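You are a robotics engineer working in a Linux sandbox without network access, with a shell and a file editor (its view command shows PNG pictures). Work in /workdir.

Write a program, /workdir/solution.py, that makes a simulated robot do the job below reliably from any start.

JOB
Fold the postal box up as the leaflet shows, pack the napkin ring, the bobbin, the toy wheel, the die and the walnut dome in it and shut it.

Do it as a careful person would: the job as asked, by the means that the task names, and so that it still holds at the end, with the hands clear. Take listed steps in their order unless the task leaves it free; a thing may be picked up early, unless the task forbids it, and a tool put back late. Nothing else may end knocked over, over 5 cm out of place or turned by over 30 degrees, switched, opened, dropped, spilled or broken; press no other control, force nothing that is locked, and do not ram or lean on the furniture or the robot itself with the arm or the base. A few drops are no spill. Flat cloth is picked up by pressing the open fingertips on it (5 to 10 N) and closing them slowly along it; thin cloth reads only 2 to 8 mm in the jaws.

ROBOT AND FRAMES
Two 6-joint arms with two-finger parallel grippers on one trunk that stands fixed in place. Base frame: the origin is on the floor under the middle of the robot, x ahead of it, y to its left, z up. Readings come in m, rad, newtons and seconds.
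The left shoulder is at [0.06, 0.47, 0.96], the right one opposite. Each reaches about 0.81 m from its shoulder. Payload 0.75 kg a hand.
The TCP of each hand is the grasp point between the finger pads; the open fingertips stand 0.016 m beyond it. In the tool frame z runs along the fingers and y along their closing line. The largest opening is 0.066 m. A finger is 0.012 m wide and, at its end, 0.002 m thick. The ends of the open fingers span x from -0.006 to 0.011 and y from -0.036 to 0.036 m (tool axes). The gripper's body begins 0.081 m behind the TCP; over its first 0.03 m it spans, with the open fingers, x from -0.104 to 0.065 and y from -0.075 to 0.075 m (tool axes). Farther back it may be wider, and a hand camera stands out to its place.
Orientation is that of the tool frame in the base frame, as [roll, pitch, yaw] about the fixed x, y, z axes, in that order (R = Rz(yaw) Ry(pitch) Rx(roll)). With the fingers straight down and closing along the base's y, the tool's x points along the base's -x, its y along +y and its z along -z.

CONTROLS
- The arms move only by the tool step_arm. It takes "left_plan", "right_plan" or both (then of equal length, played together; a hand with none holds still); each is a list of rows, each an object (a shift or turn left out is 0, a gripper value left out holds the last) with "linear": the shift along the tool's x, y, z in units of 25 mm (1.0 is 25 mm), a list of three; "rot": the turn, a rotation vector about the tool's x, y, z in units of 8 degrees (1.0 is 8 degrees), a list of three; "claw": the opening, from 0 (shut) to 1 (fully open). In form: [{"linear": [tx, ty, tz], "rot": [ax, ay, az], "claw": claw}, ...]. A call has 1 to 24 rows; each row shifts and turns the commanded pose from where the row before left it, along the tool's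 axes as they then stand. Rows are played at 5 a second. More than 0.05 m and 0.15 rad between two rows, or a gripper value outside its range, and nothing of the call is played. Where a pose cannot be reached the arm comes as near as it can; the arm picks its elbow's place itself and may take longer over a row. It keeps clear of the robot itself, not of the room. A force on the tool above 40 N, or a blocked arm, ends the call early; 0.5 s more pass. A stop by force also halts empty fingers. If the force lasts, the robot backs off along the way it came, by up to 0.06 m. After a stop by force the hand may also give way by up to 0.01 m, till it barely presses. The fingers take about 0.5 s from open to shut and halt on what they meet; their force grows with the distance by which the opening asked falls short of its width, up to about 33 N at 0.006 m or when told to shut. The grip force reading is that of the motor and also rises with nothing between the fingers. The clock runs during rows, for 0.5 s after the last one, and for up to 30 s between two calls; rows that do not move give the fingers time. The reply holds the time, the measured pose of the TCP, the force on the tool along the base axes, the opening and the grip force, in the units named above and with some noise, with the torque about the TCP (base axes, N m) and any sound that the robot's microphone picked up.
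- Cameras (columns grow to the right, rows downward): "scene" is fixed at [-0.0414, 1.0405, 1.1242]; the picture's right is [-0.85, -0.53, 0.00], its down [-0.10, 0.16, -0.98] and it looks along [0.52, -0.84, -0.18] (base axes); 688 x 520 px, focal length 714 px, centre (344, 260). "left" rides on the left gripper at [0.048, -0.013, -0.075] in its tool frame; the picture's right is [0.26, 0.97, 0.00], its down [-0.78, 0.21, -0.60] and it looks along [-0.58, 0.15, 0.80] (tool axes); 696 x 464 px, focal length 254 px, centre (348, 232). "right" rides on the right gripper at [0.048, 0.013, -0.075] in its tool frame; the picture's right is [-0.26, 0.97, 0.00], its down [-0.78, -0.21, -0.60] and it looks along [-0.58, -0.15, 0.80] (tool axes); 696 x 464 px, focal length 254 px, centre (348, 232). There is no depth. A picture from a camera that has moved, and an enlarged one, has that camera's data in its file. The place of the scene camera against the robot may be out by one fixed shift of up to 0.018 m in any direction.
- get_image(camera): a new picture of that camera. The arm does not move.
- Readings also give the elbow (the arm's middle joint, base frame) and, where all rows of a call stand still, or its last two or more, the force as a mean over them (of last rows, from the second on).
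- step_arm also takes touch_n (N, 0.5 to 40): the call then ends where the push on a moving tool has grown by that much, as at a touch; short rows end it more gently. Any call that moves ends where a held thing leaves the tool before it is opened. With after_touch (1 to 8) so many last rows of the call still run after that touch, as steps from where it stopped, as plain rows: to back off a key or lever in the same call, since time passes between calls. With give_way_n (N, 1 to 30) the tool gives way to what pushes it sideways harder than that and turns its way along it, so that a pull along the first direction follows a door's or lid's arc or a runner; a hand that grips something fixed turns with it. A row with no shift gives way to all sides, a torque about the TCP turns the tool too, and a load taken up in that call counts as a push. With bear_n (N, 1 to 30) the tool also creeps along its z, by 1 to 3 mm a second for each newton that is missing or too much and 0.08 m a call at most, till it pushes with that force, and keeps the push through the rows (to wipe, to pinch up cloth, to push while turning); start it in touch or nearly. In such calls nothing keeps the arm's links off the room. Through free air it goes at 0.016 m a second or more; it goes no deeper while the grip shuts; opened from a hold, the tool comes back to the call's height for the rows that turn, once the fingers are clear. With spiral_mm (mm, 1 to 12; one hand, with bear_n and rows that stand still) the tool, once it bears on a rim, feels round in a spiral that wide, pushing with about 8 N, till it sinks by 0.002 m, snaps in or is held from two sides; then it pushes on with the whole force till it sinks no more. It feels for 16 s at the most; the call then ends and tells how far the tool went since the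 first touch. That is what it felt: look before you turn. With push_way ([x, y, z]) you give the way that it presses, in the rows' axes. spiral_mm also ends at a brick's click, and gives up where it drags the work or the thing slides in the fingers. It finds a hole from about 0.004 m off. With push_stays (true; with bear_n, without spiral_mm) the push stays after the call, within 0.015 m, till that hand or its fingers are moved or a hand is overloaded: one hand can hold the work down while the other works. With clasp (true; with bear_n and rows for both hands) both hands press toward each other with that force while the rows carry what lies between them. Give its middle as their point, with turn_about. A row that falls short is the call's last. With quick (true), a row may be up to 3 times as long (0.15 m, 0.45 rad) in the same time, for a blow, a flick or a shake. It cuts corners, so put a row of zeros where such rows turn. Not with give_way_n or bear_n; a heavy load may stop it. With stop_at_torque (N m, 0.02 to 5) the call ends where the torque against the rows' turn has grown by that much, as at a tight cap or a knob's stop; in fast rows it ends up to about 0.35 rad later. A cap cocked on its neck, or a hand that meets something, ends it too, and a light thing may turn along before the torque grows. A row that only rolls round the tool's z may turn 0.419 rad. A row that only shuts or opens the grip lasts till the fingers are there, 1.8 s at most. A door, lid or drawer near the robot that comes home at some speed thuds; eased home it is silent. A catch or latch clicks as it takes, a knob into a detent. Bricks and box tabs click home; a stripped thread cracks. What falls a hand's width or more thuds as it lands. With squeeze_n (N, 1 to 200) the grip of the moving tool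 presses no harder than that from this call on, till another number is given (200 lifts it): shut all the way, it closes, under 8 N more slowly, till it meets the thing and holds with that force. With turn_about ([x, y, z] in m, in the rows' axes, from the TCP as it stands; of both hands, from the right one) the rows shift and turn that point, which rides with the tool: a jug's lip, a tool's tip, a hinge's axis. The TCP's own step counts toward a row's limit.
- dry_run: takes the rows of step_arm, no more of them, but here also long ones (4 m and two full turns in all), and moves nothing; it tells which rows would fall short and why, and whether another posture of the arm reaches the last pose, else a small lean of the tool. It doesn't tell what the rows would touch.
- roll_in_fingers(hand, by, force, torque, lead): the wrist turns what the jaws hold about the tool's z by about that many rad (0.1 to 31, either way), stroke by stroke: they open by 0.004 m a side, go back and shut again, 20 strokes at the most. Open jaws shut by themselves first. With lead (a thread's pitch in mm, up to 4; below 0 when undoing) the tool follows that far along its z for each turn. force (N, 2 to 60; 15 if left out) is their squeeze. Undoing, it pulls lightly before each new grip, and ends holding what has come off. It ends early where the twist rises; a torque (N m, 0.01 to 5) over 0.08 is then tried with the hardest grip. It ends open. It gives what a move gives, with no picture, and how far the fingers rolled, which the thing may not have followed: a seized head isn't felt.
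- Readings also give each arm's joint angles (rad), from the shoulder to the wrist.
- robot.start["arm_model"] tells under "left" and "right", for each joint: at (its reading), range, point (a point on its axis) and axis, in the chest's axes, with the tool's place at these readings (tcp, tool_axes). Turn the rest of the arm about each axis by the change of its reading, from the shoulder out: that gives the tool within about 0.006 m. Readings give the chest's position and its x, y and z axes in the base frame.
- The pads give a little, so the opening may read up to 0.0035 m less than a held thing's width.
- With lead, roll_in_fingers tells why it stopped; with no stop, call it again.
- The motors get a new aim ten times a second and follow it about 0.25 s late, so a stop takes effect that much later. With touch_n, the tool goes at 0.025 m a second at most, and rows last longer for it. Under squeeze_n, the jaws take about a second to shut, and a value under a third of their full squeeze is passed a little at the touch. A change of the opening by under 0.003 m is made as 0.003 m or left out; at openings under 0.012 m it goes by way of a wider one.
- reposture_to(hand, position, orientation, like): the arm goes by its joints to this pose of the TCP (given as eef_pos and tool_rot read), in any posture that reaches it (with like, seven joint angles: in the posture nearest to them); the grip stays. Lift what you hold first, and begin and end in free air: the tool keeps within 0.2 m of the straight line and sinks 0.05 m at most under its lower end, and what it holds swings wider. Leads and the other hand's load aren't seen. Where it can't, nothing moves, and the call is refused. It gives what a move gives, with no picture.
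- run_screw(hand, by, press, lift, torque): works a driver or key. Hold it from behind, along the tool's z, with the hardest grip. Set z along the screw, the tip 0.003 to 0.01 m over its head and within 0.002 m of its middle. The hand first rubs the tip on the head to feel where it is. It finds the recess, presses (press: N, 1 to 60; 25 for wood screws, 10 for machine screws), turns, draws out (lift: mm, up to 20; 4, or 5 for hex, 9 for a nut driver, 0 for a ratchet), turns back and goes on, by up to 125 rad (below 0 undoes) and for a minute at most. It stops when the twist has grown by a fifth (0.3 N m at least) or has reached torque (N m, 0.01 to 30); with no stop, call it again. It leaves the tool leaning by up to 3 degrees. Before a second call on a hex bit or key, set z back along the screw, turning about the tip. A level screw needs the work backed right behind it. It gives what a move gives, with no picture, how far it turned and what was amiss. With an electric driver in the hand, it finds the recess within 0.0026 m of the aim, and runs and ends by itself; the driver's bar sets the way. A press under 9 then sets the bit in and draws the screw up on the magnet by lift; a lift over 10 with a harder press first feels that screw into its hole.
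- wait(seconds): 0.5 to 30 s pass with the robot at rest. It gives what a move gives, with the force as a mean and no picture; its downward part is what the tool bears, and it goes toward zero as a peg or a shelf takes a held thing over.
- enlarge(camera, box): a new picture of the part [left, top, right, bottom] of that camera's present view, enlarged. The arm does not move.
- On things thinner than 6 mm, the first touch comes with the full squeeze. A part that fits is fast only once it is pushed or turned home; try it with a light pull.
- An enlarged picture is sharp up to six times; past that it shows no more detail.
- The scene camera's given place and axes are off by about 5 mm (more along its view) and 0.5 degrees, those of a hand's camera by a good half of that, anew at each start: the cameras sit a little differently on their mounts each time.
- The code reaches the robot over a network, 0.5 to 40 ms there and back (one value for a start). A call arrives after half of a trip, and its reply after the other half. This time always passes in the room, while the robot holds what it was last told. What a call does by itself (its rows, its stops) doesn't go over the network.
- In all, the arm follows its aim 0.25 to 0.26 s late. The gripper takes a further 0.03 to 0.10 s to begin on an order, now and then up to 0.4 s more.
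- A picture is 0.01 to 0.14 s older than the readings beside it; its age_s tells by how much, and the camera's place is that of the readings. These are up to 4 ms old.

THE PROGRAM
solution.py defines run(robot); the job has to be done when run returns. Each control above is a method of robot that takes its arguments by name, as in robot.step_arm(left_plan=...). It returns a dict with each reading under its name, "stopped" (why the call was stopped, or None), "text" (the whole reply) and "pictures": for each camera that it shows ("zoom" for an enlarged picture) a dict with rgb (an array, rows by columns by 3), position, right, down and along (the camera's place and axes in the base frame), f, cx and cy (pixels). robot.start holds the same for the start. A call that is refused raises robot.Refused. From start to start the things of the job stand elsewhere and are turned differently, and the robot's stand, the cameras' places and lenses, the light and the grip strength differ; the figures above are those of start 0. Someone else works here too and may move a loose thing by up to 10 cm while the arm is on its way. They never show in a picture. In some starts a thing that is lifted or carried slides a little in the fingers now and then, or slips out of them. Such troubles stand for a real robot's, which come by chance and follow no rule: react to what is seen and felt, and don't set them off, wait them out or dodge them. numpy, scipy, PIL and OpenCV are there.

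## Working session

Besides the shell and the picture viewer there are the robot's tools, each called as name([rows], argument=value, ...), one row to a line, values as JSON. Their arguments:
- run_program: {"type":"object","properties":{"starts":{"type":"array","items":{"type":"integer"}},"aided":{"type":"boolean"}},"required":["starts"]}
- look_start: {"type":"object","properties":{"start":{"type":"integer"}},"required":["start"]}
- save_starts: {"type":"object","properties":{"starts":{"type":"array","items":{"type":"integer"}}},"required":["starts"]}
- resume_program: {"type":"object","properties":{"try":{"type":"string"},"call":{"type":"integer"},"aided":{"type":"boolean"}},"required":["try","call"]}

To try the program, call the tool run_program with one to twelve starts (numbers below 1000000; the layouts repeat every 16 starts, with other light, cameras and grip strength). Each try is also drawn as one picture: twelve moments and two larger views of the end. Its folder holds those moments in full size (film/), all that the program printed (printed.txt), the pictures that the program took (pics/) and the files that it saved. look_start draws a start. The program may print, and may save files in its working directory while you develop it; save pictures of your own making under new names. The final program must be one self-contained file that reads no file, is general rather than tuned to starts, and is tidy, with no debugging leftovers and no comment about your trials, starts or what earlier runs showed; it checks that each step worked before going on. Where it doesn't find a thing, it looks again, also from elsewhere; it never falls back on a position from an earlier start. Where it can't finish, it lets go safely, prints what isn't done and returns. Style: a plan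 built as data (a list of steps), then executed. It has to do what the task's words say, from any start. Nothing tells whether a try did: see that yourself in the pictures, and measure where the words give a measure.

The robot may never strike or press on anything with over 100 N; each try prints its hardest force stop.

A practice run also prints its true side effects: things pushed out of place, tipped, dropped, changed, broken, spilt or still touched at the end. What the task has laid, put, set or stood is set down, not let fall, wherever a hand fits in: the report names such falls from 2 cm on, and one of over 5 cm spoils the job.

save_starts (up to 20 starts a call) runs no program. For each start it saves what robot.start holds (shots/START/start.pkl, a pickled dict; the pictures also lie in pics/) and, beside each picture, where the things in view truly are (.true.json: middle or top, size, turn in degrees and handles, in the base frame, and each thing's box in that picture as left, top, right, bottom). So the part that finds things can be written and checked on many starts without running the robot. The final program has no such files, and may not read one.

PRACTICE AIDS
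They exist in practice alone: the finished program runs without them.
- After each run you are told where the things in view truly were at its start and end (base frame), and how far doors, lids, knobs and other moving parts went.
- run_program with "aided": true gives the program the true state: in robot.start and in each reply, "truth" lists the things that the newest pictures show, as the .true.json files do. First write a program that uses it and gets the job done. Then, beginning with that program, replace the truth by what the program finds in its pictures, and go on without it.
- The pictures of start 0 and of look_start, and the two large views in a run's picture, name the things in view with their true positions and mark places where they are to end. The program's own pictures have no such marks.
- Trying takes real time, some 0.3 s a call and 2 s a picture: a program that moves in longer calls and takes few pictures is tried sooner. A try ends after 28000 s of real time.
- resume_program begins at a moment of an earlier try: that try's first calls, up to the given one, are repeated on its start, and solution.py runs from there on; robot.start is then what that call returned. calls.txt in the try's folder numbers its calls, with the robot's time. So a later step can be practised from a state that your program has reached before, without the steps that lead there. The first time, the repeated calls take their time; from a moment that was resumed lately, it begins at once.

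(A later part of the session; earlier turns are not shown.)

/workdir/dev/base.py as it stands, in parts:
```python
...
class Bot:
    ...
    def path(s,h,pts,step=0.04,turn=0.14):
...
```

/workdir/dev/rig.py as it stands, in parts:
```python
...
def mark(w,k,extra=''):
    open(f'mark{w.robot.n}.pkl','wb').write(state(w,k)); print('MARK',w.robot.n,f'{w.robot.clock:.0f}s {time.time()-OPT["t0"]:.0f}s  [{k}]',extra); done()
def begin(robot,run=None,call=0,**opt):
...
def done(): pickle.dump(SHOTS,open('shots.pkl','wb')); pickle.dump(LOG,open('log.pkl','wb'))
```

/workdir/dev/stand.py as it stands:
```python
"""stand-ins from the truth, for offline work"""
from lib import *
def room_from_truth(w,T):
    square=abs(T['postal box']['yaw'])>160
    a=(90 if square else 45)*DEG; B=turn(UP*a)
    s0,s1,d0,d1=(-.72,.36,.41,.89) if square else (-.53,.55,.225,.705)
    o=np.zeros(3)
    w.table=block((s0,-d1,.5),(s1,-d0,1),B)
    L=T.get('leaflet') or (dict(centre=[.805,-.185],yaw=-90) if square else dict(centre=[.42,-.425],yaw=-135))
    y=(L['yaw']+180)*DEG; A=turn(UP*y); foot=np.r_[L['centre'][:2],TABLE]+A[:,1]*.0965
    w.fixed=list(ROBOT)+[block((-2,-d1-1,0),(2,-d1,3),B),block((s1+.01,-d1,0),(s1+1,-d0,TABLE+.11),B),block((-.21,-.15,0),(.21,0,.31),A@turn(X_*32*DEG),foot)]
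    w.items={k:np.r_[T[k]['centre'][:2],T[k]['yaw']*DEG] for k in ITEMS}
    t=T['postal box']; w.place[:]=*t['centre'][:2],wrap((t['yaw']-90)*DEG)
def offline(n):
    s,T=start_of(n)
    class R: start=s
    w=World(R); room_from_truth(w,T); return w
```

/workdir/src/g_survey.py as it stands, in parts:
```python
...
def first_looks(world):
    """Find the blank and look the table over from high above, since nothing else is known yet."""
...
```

```bash
cd /workdir && cat src/e_space.py src/k_items.py src/m_run.py; cat dev/shots.py dev/lib.py; ls shots | head -30
```

```text
# ---------------------------------------------------------------- room for the arms
# A solid is (centre, axes, half sizes, radius of its upright corners).

HAND_BLOCKS = [((-20, 20), (-75, 75), (88, 125)),               # x, y and distance from the fingertips, mm: rail,
               ((20, 65), (-25, 25), (88, 125)),                # hand camera,
               ((-75, -20), (-35, 35), (100, 130)),             # bracket,
               ((-120, -75), (-30, 30), (110, 155)),            # its end
               ((-35, 35), (-35, 35), (125, 216))]              # and wrist


def block(low, high, R=np.eye(3), origin=np.zeros(3), corner=0.0):
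    low, high = np.array(low, float), np.array(high, float)
    return origin + R @ (low + high) / 2, R, np.abs(high - low) / 2, corner


def hand_points(step):
    grids = [np.meshgrid(*[np.linspace(a, b, int(np.ceil((b - a) / step)) + 1) for a, b in spans])
             for spans in HAND_BLOCKS]
    return (np.vstack([np.stack(g, -1).reshape(-1, 3) for g in grids]) * [1, 1, -1] + [0, 0, 16]) * MM


BODY, CORNERS = hand_points(22), hand_points(76)
FINGERS = np.array([(x, s * y, 16 - h) for s in (1, -1) for h in range(0, 89, 8)
                    for x in (max(-21, -2 - 0.36 * h), 2.7, min(18, 7.6 + 0.2 * h))
                    for y in (0.1 * h + 0.01, min(25, 2.7 + 0.43 * h))]) * MM
FINGER_CORNERS = [72 * s + 6 * h + k for s in (0, 1) for h in (0, 2, 4, 6, 8, 11) for k in (1, 5)]
ROBOT = [block((-0.3, -0.61, 0.78), (0.178, 0.61, 0.84))]
ROBOT += [block((-0.03, y - 0.09, 0.84), (0.15, y + 0.09, 0.93), corner=0.09) for y in (0.47, -0.47)]


def placed(pts, p, R):
    """Points of the tool frame at each of many tool poses."""
    return p[..., None, :] + pts @ np.swapaxes(R, -1, -2)


def fingers_at(p, R, opening):
    return placed(FINGERS + np.sign(FINGERS) * Y_ * np.asarray(opening)[..., None, None] / 2, p, R)


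def distance(pts, solids):
    """How far each point is from the nearest solid; below 0 inside one."""
    flat = np.ascontiguousarray(pts.reshape(-1, 3).T, "f4")
    least = np.ones(flat.shape[1], "f4")
    for centre, R, half, corner in solids:
        edge = np.float32(half - [corner, corner, 0])[:, None]
        x, y, z = np.abs(np.float32(R.T) @ flat - np.float32(centre @ R)[:, None]) - edge
        across = np.maximum(x, y)
        if corner:
            across = np.hypot(np.maximum(x, 0), np.maximum(y, 0)) + np.minimum(across, 0) - corner
        least = np.minimum(least, np.maximum(across, z))
    return least.reshape(pts.shape[:-1])


def hand_solids(p, R, opening):
    fingers = ((-21, 18), (-opening / MM / 2 - 22, opening / MM / 2 + 22), (30, 88))
    tips = ((-12, 13), (-opening / MM / 2 - 12, opening / MM / 2 + 12), (0, 30))
    return [block(*((np.array(spans).T * [1, 1, -1] + [0, 0, 16]) * MM), R, p)
            for spans in [*HAND_BLOCKS, fingers, tips]]


def panel_solids(angles, thick, skip=()):
    """The panels that stand off the table, in the box frame."""
    solids = []
    for name, (R, t) in panel_frames(angles).items():
        poly = PANELS[name]["poly"]
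        if name not in skip and (poly @ R[2, :2] + t[2]).max() > 6 * MM:
            solids.append(block((*poly.min(0), -thick), (*poly.max(0), thick), R, t))
    return solids


def link_points(hand, q, p, R):
    """Points along the middle of the forearm and the upper arm."""
    waist, lift = q[..., 0] * (-1 if hand == "left" else 1), q[..., 1]
    out = 0.06 * np.cos(lift) + 0.3 * np.sin(lift)
    elbow = np.stack([out * np.cos(waist), out * np.sin(waist), 0.3 * np.cos(lift) - 0.06 * np.sin(lift)], -1)
    wrist = p - 0.2 * R[..., 2] - shoulder(hand)
    pts = [elbow + (wrist - elbow) * t for t in np.linspace(0, 1, 7)] + [elbow * 0.8, elbow * 0.6]
    return shoulder(hand) + np.stack(pts, -2)


def joint_margin(q):
    """How far a run of postures stays from the joints' ends and from where the arm is straight, rad."""
    low, high = np.array([-2.9, -1.6, 0.42, -2.9, 0.22, -2.95]), np.array([2.9, 1.15, 2.9, 2.9, 2.1, 2.95])
    margin = (np.minimum(q - low, high - q) * [1, 2, 1, 1, 1, 1]).min((-1, -2))
    leap = np.abs(np.diff(q, axis=-2)).max((-1, -2), initial=0)
    return np.where(leap < 2.2, np.nan_to_num(margin, nan=-1), -1)


def tool_at(at, along, closing, finger=0, opening=0.0):
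    """The pose (p, R, opening) that puts a fingertip, or the point between the tips, at a place."""
    R = axes(np.array(along, float), np.array(closing, float))
    return np.array(at, float) - R @ (TIP + Y_ * finger * opening / 2), R, opening


def level(angle):
    return np.array([np.cos(angle), np.sin(angle), 0.0])


def leaning(angle, towards):
    """The direction of the fingers when the hand leans by an angle towards a level direction."""
    return -UP * np.cos(angle) - towards * np.sin(angle)


def raised(pose, by):
    return (pose[0] + UP * by, *pose[1:])


class Way:
    """One way to do a step: the poses that the hand passes (box frame), its cost and its own figures."""

    def __init__(self, poses, cost, support=(), **figures):
        self.cost = cost
        self.support = np.array(support, float).reshape(-1, 3)  # points that need the table under them
        self.p, self.R, self.opening = (np.array(part) for part in zip(*poses))
        self.role = None                                        # which hand it is for: "left", "front" and so on
        self.helpers = []                                       # for each task of the other hand: its ways, and which suit
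        self.body = placed(BODY, self.p, self.R)
        self.fingers = fingers_at(self.p, self.R, self.opening)
        self.outline = np.vstack([*placed(CORNERS, self.p, self.R), *self.fingers[:, FINGER_CORNERS]])
        self.last = np.vstack([self.body[-1, ::3], self.fingers[-1, FINGER_CORNERS]])
        self.__dict__.update(figures)

    def pose(self, k):
        return self.p[k], self.R[k], self.opening[k]

    def room(self, solids, for_fingers=()):
        """The least gap of the hand's body to the table and to solids, and of its fingers to others."""
        return min(self.body[..., 2].min() - 8 * MM, distance(self.body, solids).min(),
                   distance(self.fingers, for_fingers).min())

    def held_by(self, role, holders, during=slice(None)):
        """Give the other hand a task, to be done in one of those ways that these poses keep clear of."""
        mine = [solid for k in np.arange(len(self.p))[during] for solid in hand_solids(*self.pose(k))]
        theirs = np.array([holder.last for holder in holders])
        near = cKDTree(self.p[during] - 0.1 * self.R[during, :, 2]).query(theirs[:, ::4])[0].min(1) < 0.19
        near[near] = distance(theirs[near], mine).min(1, initial=1) < 12 * MM
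        self.role, self.helpers = role, [*self.helpers, (holders, np.flatnonzero(~near))]
        return self


# ---------------------------------------------------------------- carrying the things

GRIPS = {"napkin ring": (15, 7), "bobbin": (28, 10), "toy wheel": (12, 5), "die": (17, 7),
         "walnut dome": (10, 3)}                                # height of the hold and the tips' way past it, mm
LEANS = (0, 12, -12, 24, -24, 34, -34, 42, -42, 49, -49)
YAWS = np.arange(0, 360, 15) * DEG
OVER_THINGS, OVER_WALLS = 40 * MM, 52 * MM


def holding(name, at, lean, yaws, floor=TABLE):
    """Tool poses that hold a thing standing at a place, closing along each of the yaws."""
    R = box_frame(np.outer(yaws, UP))[1] @ axes(-UP, X_) @ turn(Y_ * lean * DEG)
    height, past = np.array(GRIPS[name]) * MM
    return np.asarray(at)[..., None, :2] @ np.eye(2, 3) + UP * (floor + height) + R @ (UP * past - TIP), R


def hold_scores(world, hand, name, at, lean, yaws, opening, floor=TABLE):
    """How well a hand can hold a thing at a place, at each yaw; 1 is ample."""
    p, R = holding(name, at, lean, yaws, floor)
    p, R = np.stack([p, p + UP * 0.06], 1), np.stack([R, R], 1)
    q = world.arms[hand].joints_for(p, R)
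    score = np.minimum(joint_margin(q) / 0.12, 1.3)
    i = np.flatnonzero(score > 0)
    if len(i):
        solids = world.obstacles(hand, but=name, arms=False, thick=HALF)
        gaps = [distance(placed(BODY, p[i], R[i]), solids) / 0.02, distance(fingers_at(p[i], R[i], opening), solids) / 0.006,
                (distance(link_points(hand, q[i], p[i], R[i]), solids) - 0.035) / 0.02,
                (placed(CORNERS, p[i], R[i])[..., 2] - TABLE) / 0.02]
        score[i] = np.min([score[i], *(gap.min((1, 2)) for gap in gaps)], 0)
    return score - (lean / 75) ** 2


def pick_yaws(world, name):
    """The ways in which the fingers may close on a thing, and what each costs. They set a die square by themselves."""
    if name != "die":
        return YAWS, 0
    askew = np.tile([0, 8, -8, 16, -16], 4)
    return world.items[name][2] + (np.repeat(range(0, 360, 90), 5) + askew) * DEG, (askew / 28) ** 2


def picks(world, name):
    """The scores and yaws of each hand and lean that can pick a thing up."""
    found, (yaws, cost) = {}, pick_yaws(world, name)
    for hand, lean in product(HANDS, LEANS):
        score = hold_scores(world, hand, name, world.items[name], lean, yaws, min(OPEN, ITEMS[name][0] * MM + 0.022)) - cost
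        if score.max() > 0:
            found[hand, lean] = score, yaws
    return found


def transport(world, name, options, to, floor=TABLE):
    """The best (score, hand, lean, yaw at the thing, yaw at the place) to bring a thing to a place."""
    best = (0, None)
    for (hand, lean), (first, yaws) in options.items():
        if first.max() > best[0]:
            second = hold_scores(world, hand, name, to, lean, YAWS, ITEMS[name][0] * MM + 0.008, floor)
            arm = world.arms[hand]
            qa, qb = (np.nan_to_num(arm.joints_for(*holding(name, at, lean, y)))
                      for at, y in ((world.items[name], yaws), (to, YAWS)))
            score = np.minimum(first[:, None], second) - 0.06 * np.abs(qa[:, None] - qb).max(2)
            score -= 0.01 * np.abs(qa - arm.goal).max(1)[:, None]
            i, j = np.unravel_index(score.argmax(), score.shape)
            if score[i, j] > best[0]:
                best = score[i, j], hand, lean, yaws[i], YAWS[j]
    return best if best[1] else None


def carry(world, name, to, slot=None):
    """Bring a thing to a place on the table, or to a slot in the box."""
    width, floor = ITEMS[name][0] * MM, TABLE + 2 * HALF * (slot is not None)

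    def pose(at, yaw, level_of, up=0.0):
        p, R = holding(name, at, lean, [yaw], level_of)
        return p[0] + UP * up, R[0]

    for _ in range(4):
        choice = transport(world, name, picks(world, name), to, floor)
        if choice is None:
            raise Failed(f"no hand can bring the {name} there")
        _, hand, lean, yaw, last_yaw = choice
        arm, was, wide = world.arms[hand], world.items[name].copy(), min(OPEN, width + 0.022)
        world.rest(HANDS[hand == "left"])
        world.travel(hand, (*pose(was, yaw, TABLE, 0.06), OPEN))
        world.spot(hand, name)
        if np.linalg.norm((world.items[name] - was)[:2]) < 12 * MM:
            break
    else:
        raise Failed(f"the {name} does not stay put")
    at = world.items[name]
    if name == "die":
        askew = wrap(4 * (at[2] - yaw)) / 4
        yaw += askew - np.clip(askew, -16 * DEG, 16 * DEG)
    arm.move([(*pose(at, yaw, TABLE, 0.03), wide)], free=True)
    arm.move([pose(at, yaw, TABLE)], free=True)
    arm.grip(0, squeeze_n=18)
    note(world, arm, "took " + name, 2)
    if abs(arm.width - width + 1.5 * MM) > 6 * MM:
        raise Failed(f"the {name} is not in the fingers")
    held, low = arm.width, arm.pose()[0][2] - pose(at, yaw, TABLE)[0][2]

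    def check():
        if arm.width < held - 5 * MM:
            world.lost(name, arm.tip())
            raise Failed(f"the {name} slipped out")

    arm.move([pose(at, yaw, TABLE, OVER_THINGS + low)], step=10 * MM)
    check()
    high = OVER_WALLS if slot is not None or bend(world.angles, "right side") > 10 else OVER_THINGS
    world.ferry(hand, name, pose(to, last_yaw, TABLE, high + low), high + low)
    check()
    if slot is not None:
        heading = world.place[2]
        world.look(hand)
        to, last_yaw = world.to_base((np.r_[slot, 0], np.eye(3)))[0], last_yaw + world.place[2] - heading
    arm.move([pose(to, last_yaw, floor, 12 * MM + low)], free=True)
    arm.move([pose(to, last_yaw, floor, low - MM)], step=3 * MM)
    check()
    arm.grip(min(OPEN, held + 0.009), squeeze_n=200)
    arm.move([pose(to, last_yaw, floor, 0.07)], step=10 * MM)
    note(world, arm, "left " + name, 2)
    world.items[name] = np.r_[to[:2], last_yaw]
    if slot is not None:
        world.packed[name] = world.items.pop(name)
    return hand


class Pack:
    """Set a thing down in the box. The things stand like the five on a die, so the fingers fit between them."""

    tries = 4
    SLOTS = {"napkin ring": (-38, -34), "bobbin": (-3, 0), "toy wheel": (-38, 34), "die": (32, -34), "walnut dome": (32, 34)}
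    COUNTER = 0.165, 0                                          # where a far thing is stood to be taken anew

    def __init__(self, name):
        self.name, self.what, self.slot = name, f"pack the {name}", np.array(self.SLOTS[name]) * MM
        self.direct = frozenset()                               # the hands and leans that can fetch it from where it is

    def done(self, world):
        return self.name in world.packed

    def result(self, angles):
        return angles

    def ways(self, angles):
        before = list(self.SLOTS.items())[:list(ITEMS).index(self.name)]
        walls, ways = panel_solids(angles, 2.5 * MM), []
        others = walls + [item_solid(name, np.array(slot) * MM, HALF) for name, slot in before]

        def clear(at, floor):
            poses = [(lean, (p, R, (ITEMS[self.name][0] + 8) * MM)) for lean in LEANS
                     for p, R in zip(*holding(self.name, at, lean, YAWS[::2], floor))]
            found = [Way([raised(pose, 0.06), pose], (lean / 70) ** 2, [(*at, 0)], lean=lean) for lean, pose in poses]
            return [way for way in found if way.room(walls) > 6 * MM and way.room((), others) > MM]

        counter = clear(self.COUNTER, -HALF)
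        for way, hand in product(clear(self.slot, HALF), HANDS):
            again = [other for other in counter if other.lean == way.lean and np.allclose(other.R, way.R)]
            if (hand, way.lean) in self.direct:
                ways.append(copy(way))
            elif again and abs(way.lean) < 30:
                ways.append(Way([way.pose(0), way.pose(1), again[0].pose(1)], way.cost + 0.4, again[0].support,
                                helpers=[(counter, np.arange(len(counter)))]))
            else:
                continue
            ways[-1].role = hand
        return ways

    def do(self, world, way, planner):
        to = world.to_base((np.r_[self.slot, 0], np.eye(3)))[0]
        if (transport(world, self.name, picks(world, self.name), to, TABLE + 2 * HALF) or [0])[0] < ENOUGH / 2:
            planner.bring_nearer(self.name, to)
        carry(world, self.name, to, self.slot)


# ---------------------------------------------------------------- the job

def make_plan():
    plan = [Fold(f"{side} side", *angles) for side in ("right", "left") for angles in ((24, 30), (55, 68), (84, 89, True))]
    plan += [Ear(f"{side} {end} ear") for end in ("front", "back") for side in ("right", "left")]
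    plan += [Fold("inner wall", 16, 21), Fold("inner wall", 52, 62), Lock()]
    plan += [Fold(f"{side} lid wing", *angles) for side in ("right", "left") for angles in ((50, 68), (88, 94, True))]
    plan += [Fold("lid flap", 25, 54, True), Fold("lid flap", 50, 56, True)]
    return plan + [Lift(), Raise(), *map(Pack, ITEMS), Shut(), Home()]


def let_go(world):
    """After a mishap: take the weight off, open the fingers and lift the hands clear."""
    for arm in world.arms.values():
        try:
            p, R = arm.pose()
            if arm.tip()[2] < TABLE + 0.1 or arm.width < 0.03:
                arm.opening = arm.width if arm.squeeze < 5 else arm.opening
                arm.move([(p + UP * 4 * MM, R)])
                arm.grip(min(OPEN, arm.width + 0.012 * (arm.squeeze > 2)), squeeze_n=200)
                arm.move([(p + UP * 0.02, R), (p + UP * 0.08, R)], step=12 * MM)
        except (Failed, world.robot.Refused) as trouble:
            print(f"While letting go: {trouble}.")


def carry_out(world, planner, steps):
    """Do the first of these steps, and try again till the pictures show it done."""
    step = steps[0]
    for _ in range(step.tries):
        if step.done(world):
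            return
        try:
            way = planner.prepare(steps)
            if way.role is None:
                world.rest(HANDS[way.hand == "left"])
            step.do(world, way, *[planner] * isinstance(step, Pack))
        except (Failed, world.robot.Refused) as trouble:
            print(f"Trying to {step.what}: {trouble}.")
            let_go(world)
            world.find_box()
    if not step.done(world):
        raise Failed(f"could not {step.what}")
"""logged pictures with the state they were taken in"""
from lib import *
from stand import room_from_truth
_S=pickle.load(open('/workdir/shots/3/start.pkl','rb'))
class _R: start=_S
def shots(pattern):
    for d in sorted(glob.glob(f'/workdir/runs/{pattern}*/')):
        try: L=pickle.load(open(d+'shots.pkl','rb'))
        except Exception: continue
        for s in L: s['dir']=d; s['id']=d.split('/')[-2].replace('_start','.')+f":{s['n']}"; yield s
def shot(i):
    r,n=i.split(':'); return next(s for s in shots(r.replace('.','_start')) if s['id']==i)
def load(s):
    w=World(_R); w.x[:]=s['x']; w.P=s['P'].copy(); w.angles=dict(s['angles']); a=w.arms[s['hand']]
    a.q,a.width,a.mount,a.travel=s['q'],s['width'],s['mount'],s['travel']; a.goal=a.q.copy()
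    w.items,w.packed=s.get('items',({},{}))
    return w,dict(s['pic'],rgb=cv2.imread(s['dir']+f"p{s['n']:04d}.png")[...,::-1].copy())
def true_angles(s): return {**s['angles'],**{k[11:]:t['now']*DEG for k,t in s['truth'].items() if 'now' in t and k[11:] in PANELS}}
def overlay(view,c,R,angles,im=None,col=(255,255,0)):
    im=view.pic['rgb'].copy() if im is None else im
    i,px,n,b=view.edges(c,R,angles)
    for p,k in zip(px,b): cv2.circle(im,tuple(map(int,(p*4).round())),4,(255,0,255) if k else col,-1,shift=2)
    return im
def sheet(ims,name,cols=2,scale=1):
    ims=[cv2.resize(i,None,fx=scale,fy=scale,interpolation=cv2.INTER_AREA) for i in ims]; ims+=[ims[0]*0]*(-len(ims)%cols)
    cv2.imwrite(name,np.vstack([np.hstack(ims[i:i+cols]) for i in range(0,len(ims),cols)])[...,::-1])
def label(im,t): cv2.putText(im,t,(4,22),0,.7,(0,0,0),4); cv2.putText(im,t,(4,22),0,.7,(255,255,255),1); return im
def overlay(view,c,R,angles,im=None,col=(255,255,0)):
    im=view.pic['rgb'].copy() if im is None else im
    px=view.slopes(c,R,angles,(),*view.outline(c,R,angles))[1]
    for p in px: cv2.circle(im,tuple(map(int,(p*4).round())),4,col,-1,shift=2)
    return im
def evid(v): return np.dstack([(128+127*v.evidence).astype('u1')]*3)
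import sys,pickle,glob,json,time
for f in sorted(glob.glob('/workdir/src/[a-y]_*.py')): exec(compile(open(f).read(),f,'exec'))
np.set_printoptions(linewidth=200,suppress=True)
def start_of(n):
    s=pickle.load(open(f'/workdir/shots/{n}/start.pkl','rb')); T={}
    for f in glob.glob(f'/workdir/shots/{n}/pics/*.true.json'):
        for t in json.load(open(f))['things']: T[t['name']]=t
    return s,T
0
1
10
11
12
13
14
15
2
3
4
5
6
7
8
9
```

```bash
cd /workdir && cat src/d_arm.py
```

```text
# ---------------------------------------------------------------- the arms

JOINTS = [0, 1, 3, 4, 5, 6]     # the six real joints among the seven readings
STIFFNESS = np.array([140, 265, 250, 55, 170, 24])              # N m / rad
DRAG = np.array([2, 20, 7, 3, 5, 3]) * 1e-3                     # lag of a joint that moves on, rad
PRESSED_DRAG = np.array([2, 10, 5, 3, 5, 3]) * 1e-3             # the same while a press takes the arm's weight
PRESSED_BIAS = np.array([0, 16, -6, 0, 0, 0]) * 1e-3
OPEN = 0.066                    # largest opening
TIP = np.array([2.75, 0, 16]) * MM                              # between the fingertips, tool frame


def shoulder(hand):
    return np.array([0.06, 0.47 if hand == "left" else -0.47, 0.96])


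def forward(hand, q):
    """TCP, tool axes and Jacobian at these joint angles."""
    s = -1 if hand == "left" else 1
    p, R, points, spin = shoulder(hand), np.eye(3), [], []
    links = ((0, 0, 0), (0.06, 0, 0.3), (0, 0, 0.3), (0, 0, 0), (0, 0, 0), (0, 0, 0.2))
    for angle, axis, link in zip(q, (s * UP, Y_, Y_, s * UP, Y_, s * UP), links):
        points.append(p)
        spin.append(R @ axis)
        R = R @ turn(axis * angle)
        p = p + R @ link
    return p, R, np.vstack([np.cross(spin, p - np.array(points)).T, np.array(spin).T])


def inverse(hand, p, R):
    """Joint angles (elbow up, wrist bent down) for tool poses; NaN where they are out of reach."""
    s = -1 if hand == "left" else 1
    w = p - 0.2 * R[..., 2] - shoulder(hand)
    r = np.hypot(w[..., 0], w[..., 1])
    far, upper, bend = np.hypot(r, w[..., 2]), np.hypot(0.06, 0.3), np.arctan2(0.06, 0.3)
    with np.errstate(invalid="ignore"):
        lift = np.arctan2(r, w[..., 2]) - np.arccos((upper ** 2 + far ** 2 - 0.09) / (2 * upper * far)) - bend
        elbow = np.pi - np.arccos((upper ** 2 + 0.09 - far ** 2) / (0.6 * upper)) + bend
    waist = np.arctan2(w[..., 1], w[..., 0])
    cw, sw, ce, se = np.cos(waist), np.sin(waist), np.cos(lift + elbow), np.sin(lift + elbow)
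    forearm = np.stack([np.stack(row, -1) for row in (
        (cw * ce, sw * ce, -se), (-sw, cw, 0 * cw), (cw * se, sw * se, ce))], -2)
    M = forearm @ R
    return np.stack([s * waist, lift, elbow, s * np.arctan2(M[..., 1, 2], M[..., 0, 2]),
                     np.arccos(np.clip(M[..., 2, 2], -1, 1)), s * np.arctan2(M[..., 2, 1], -M[..., 2, 0])], -1)


def force_of(J, lag):
    """The force that a lag of the three big joints stands for."""
    return np.linalg.solve(J[:3, :3].T, (STIFFNESS * lag)[:3])


class Arm:
    """One arm: its readings, its calibration, and moves that allow for its joints' friction."""

    def __init__(self, robot, hand, errors):
        self.robot, self.hand = robot, hand
        self.errors = errors    # joint offsets, tool shift, base shift, and what is left over near here
        self.clicked = False
        self.read(robot.start)
        sag = self.q[[1, 2, 4]].sum() - np.pi                   # the hand starts out told to point straight down
        self.command = forward(hand, (self.q - sag * np.array([0, 0.65, 0.3, 0, 0.05, 0])) * [1, 1, 1, 0, 1, 1])[:2]
        self.goal = self.q.copy()
        self.opening = OPEN
        self.sense = np.zeros(6)                                # the way that each joint last moved
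        self.bias = np.array([0, -18, 0, 0, 0, 0]) * 1e-3       # lag that is left in free air
        self.trim = np.zeros(6)                                 # lag that is left under a press
        self.boost = 0.0                                        # force that a press has fallen short by
        self.travel = 0.0
        self.mount = nominal_mount(hand)
        self.other = None                                       # the other arm
        self.view = None                                        # a view with the open fingers in it

    def read(self, reply):
        h = self.hand
        R = Rotation.from_euler("xyz", reply[h + "_tool_rot"]).as_matrix()
        self.q = inverse(h, np.array(reply[h + "_eef_pos"]), R)
        joints = np.array(reply[h + "_joint angles"])[JOINTS]
        if not np.abs(self.q - joints).max() < 0.02:
            self.q = joints
        self.force = np.array(reply.get(h + "_mean force", reply[h + "_force"]))
        self.torque = np.array(reply[h + "_wrist_torque"])
        self.width = reply[h + "_grip_width"]
        self.squeeze = reply[h + "_finger_force"]
        self.clicked |= bool(re.search("heard:.*click", reply["text"]))

    def pose(self, q=None):
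        """Best estimate of the true TCP and tool axes."""
        e = self.errors
        p, R, _ = forward(self.hand, (self.q if q is None else q) + e[:6])
        return p + R @ e[6:9] + e[9:12] + e[12:15], turn(e[15:18]) @ R

    def tip(self, finger=0):
        """Where a fingertip (1 or -1 along the tool's y), or the point between them, is."""
        p, R = self.pose()
        return p + R @ (TIP + Y_ * finger * self.width / 2)

    def joints_for(self, p, R):
        e = self.errors
        R = turn(-e[15:18]) @ R
        return inverse(self.hand, p - R @ e[6:9] - e[9:12] - e[12:15], R) - e[:6]

    def rows(self, q, opening, force=0.0, finger=0, shove=np.zeros(3)):
        """Rows that lead on to these joint angles, with what friction and a press on a fingertip ask for."""
        change = q - self.goal
        self.sense = np.clip(self.sense + change / 0.002, -1, 1)
        self.travel += np.abs(change).max()
        self.goal = q
        _, R, J = forward(self.hand, q)
        lever = R @ (TIP + Y_ * finger * self.width / 2)
        aim = q + self.bias + self.trim + DRAG * self.sense
        if force:
            load = -J.T @ np.r_[UP, cross(lever, UP)] / STIFFNESS
            aim = q + self.bias + min(force / 14, 1) * PRESSED_BIAS + PRESSED_DRAG * self.sense + self.trim
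            aim += load * force + load * (self.boost + force_of(J, self.trim)[2]) * [1, 1, 1, 0, 0, 0]
        aim += J.T @ np.r_[shove, cross(lever, shove)] / STIFFNESS
        return self.rows_to(*forward(self.hand, aim)[:2], opening)

    def rows_to(self, p, R, opening):
        (p0, R0), rows = self.command, []
        shift, spin = p - p0, turn_of(R0.T @ R)
        n = int(max(np.linalg.norm(shift) / 0.049, np.linalg.norm(spin) / 0.145)) + 1
        for k in range(n):
            rows.append({"linear": (R0.T @ shift / n / 0.025).tolist(), "rot": (spin / n / (8 * DEG)).tolist()})
            if opening != self.opening:
                rows[-1]["claw"] = float(np.clip((self.opening + (opening - self.opening) * (k + 1) / n) / OPEN, 0, 1))
            R0 = R0 @ turn(spin / n)
        self.command, self.opening = (p, R), opening
        return rows

    def send(self, rows, **options):
        """Play rows and give the row that they were stopped in, if any. A stop leaves both arms without their aims."""
        reply, other = self.robot.step_arm(**{self.hand + "_plan": rows}, **options), self.other
        self.read(reply)
        other.read(reply)
        if not reply["stopped"]:
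            return None
        aim, self.goal, self.opening = other.command, self.q.copy(), self.width
        for arm in (self, other):
            arm.command = forward(arm.hand, arm.q)[:2]
        if "left the tool" not in reply["stopped"]:
            other.goal = other.q.copy()
            raise Failed(f"the {self.hand} arm was {reply['stopped']}")
        other.send(other.rows_to(*aim, other.opening))
        row = re.search(r"row (\d+)", reply["stopped"])
        return int(row[1]) if row else len(rows)

    def play(self, path, **options):
        """Go through a list of aims. Card that leaves the fingers is no reason to stay stopped."""
        path = list(path)
        while path:
            rows, ends = [], []
            while len(ends) < len(path) and len(rows) < 19:
                rows += self.rows(*path[len(ends)])
                ends.append(len(rows))
            row = self.send(rows, **options)
            del path[:len(ends) if row is None else np.searchsorted(ends, row)]

    def line(self, poses, opening, step, spin):
        """Joint angles and openings along straight lines through poses, each (p, R) or (p, R, opening)."""
        (p0, R0), o0, path = self.pose(self.goal), self.opening, []
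        for p, R, *given in poses:
            o = given[0] if given else o0 if opening is None else opening
            w = turn_of(R0.T @ R)
            n = int(max(np.linalg.norm(p - p0) / step, np.linalg.norm(w) / spin)) + 1
            for t in np.arange(1, n + 1) / n:
                q = self.joints_for(p0 + (p - p0) * t, R0 @ turn(w * t))
                if np.isnan(q).any():
                    raise Failed(f"out of the {self.hand} arm's reach")
                path.append((q, o if t == 1 else o0 + (o - o0) * t))
            p0, R0, o0 = p, R, o
        return path

    def learn(self, start):
        """After a move in free air, take the lag that is left into the joints' bias."""
        if np.linalg.norm(self.pose(self.goal)[0] - self.pose()[0]) > 0.028:
            self.command, self.goal = forward(self.hand, self.q)[:2], self.q.copy()
            raise Failed(f"the {self.hand} arm fell short")
        moved = (np.abs(self.q - start) > 0.004) & (np.abs(self.sense) == 1)
        self.bias += np.where(moved, 0.8, 0.5) * np.clip(self.goal - self.q, -0.03, 0.03)
        self.bias = np.clip(self.bias, -0.045, 0.045)

    def move(self, poses, opening=None, step=6 * MM, spin=3 * DEG, rest=1, free=False, **options):
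        """Go along straight lines through true tool poses."""
        start, path = self.q, self.line(poses, opening, step, spin)
        self.trim, self.boost = np.zeros(6), 0.0
        self.play(path + path[-1:] * rest, **options)
        if free:
            self.learn(start)

    def press(self, poses, force, finger=0, opening=None, step=6 * MM, spin=3 * DEG, shove=np.zeros(3), **options):
        """Go through poses while a fingertip bears down; what is amiss is made up for in the next call."""
        if not self.trim.any():
            self.sense[1:3] = 0
        qs, openings = zip(*self.line(poses, opening, step, spin))
        if openings[-1] != self.opening:                        # the fingers answer a row sooner than the arm
            qs, openings = qs + qs[-1:], (self.opening,) + openings
        self.play([(q, o, force, finger, shove) for q, o in zip(qs, openings)], **options)
        self.adapt(force)

    def trace(self, poses, finger, shove, most=14.0, **options):
        """Go through poses against a load on a fingertip; what the arm is off by is made up for in the next call."""
        path = [(self.joints_for(p, R), opening, 0, finger, shove) for p, R, opening in poses]
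        if np.isnan([step[0] for step in path]).any():
            raise Failed(f"out of the {self.hand} arm's reach")
        self.play(path + path[-1:], **options)
        self.trim = self.trim + 0.5 * (self.goal - self.q)
        self.trim *= min(1, most / np.linalg.norm(force_of(forward(self.hand, self.q)[2], self.trim)))

    def insist(self, pose, finger, shove, within=2 * MM, tries=3):
        """Keep at a pose till the fingertip is there."""
        for _ in range(tries):
            if np.linalg.norm(pose[0] + pose[1] @ (TIP + Y_ * finger * self.width / 2) - self.tip(finger)) < within:
                break
            self.trace([pose], finger, shove)

    def bear(self, pose, force, finger=0, shares=(0.5, 0.85, 1)):
        """Build up a press at one pose. What the resting joints' friction holds back comes once they move."""
        for share in shares:
            self.press([pose], force * share, finger)
            self.boost = min(self.boost, 3)
            if self.force[2] > force - 2:
                break

    def adapt(self, force):
        J, miss = forward(self.hand, self.q)[2], self.goal - self.q
        miss -= np.linalg.lstsq(J, np.eye(6)[2] * (J[2] @ miss), rcond=0.01)[0]
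        self.trim = np.clip(self.trim + 0.6 * miss, -0.06, 0.06)
        self.boost = np.clip(self.boost + 0.6 * (force - self.force[2]), -14, 14)

    def swing(self, postures, opening=None):
        """A move by the joints, in free air."""
        corners = np.array([self.goal, *np.atleast_2d(postures)])
        if np.isnan(corners).any():
            raise Failed(f"out of the {self.hand} arm's reach")
        start, self.trim = self.q, np.zeros(6)
        way = np.r_[0, np.cumsum((np.abs(np.diff(corners, axis=0)) * [1, 1, 1, 0.6, 0.6, 0.6]).max(1) + 1e-9)]
        n = int(way[-1] / 0.07) + 2
        at = way[-1] * (1 - np.cos(np.pi * np.r_[1:n + 1, n] / n)) / 2
        opening = self.opening if opening is None else opening
        self.play([(np.array([np.interp(s, way, joint) for joint in corners.T]), opening) for s in at])
        self.learn(start)

    def settle(self, p, R, within=0.8 * MM, tries=3):
        """Come to rest at a pose in free air."""
        for _ in range(tries):
            self.move([(p, R)], free=True)
            now, axes_now = self.pose()
            if np.linalg.norm(now - p) < within and np.linalg.norm(turn_of(axes_now @ R.T)) < 0.7 * DEG:
                break

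    def grip(self, opening, **options):
        for _ in range(2):
            if self.send([{"linear": [0, 0, 0], "claw": opening / OPEN}, {"linear": [0, 0, 0]}], **options) is None:
                break
        self.opening = opening
```

```bash
cd /workdir && cat > solution.py <<'E'
import sys; sys.path.insert(0,'/workdir/dev')
from rig import *
def run(robot):
    w,k=begin(robot)
    try:
        views=first_looks(w)
        pickle.dump([(h,q,v.pic) for h,q,v in views],open('views.pkl','wb'))
        mark(w,0,f'views {len(views)}')
    except Exception: traceback.print_exc(file=sys.stdout)
    done()
E
```

```text
(no output)
```

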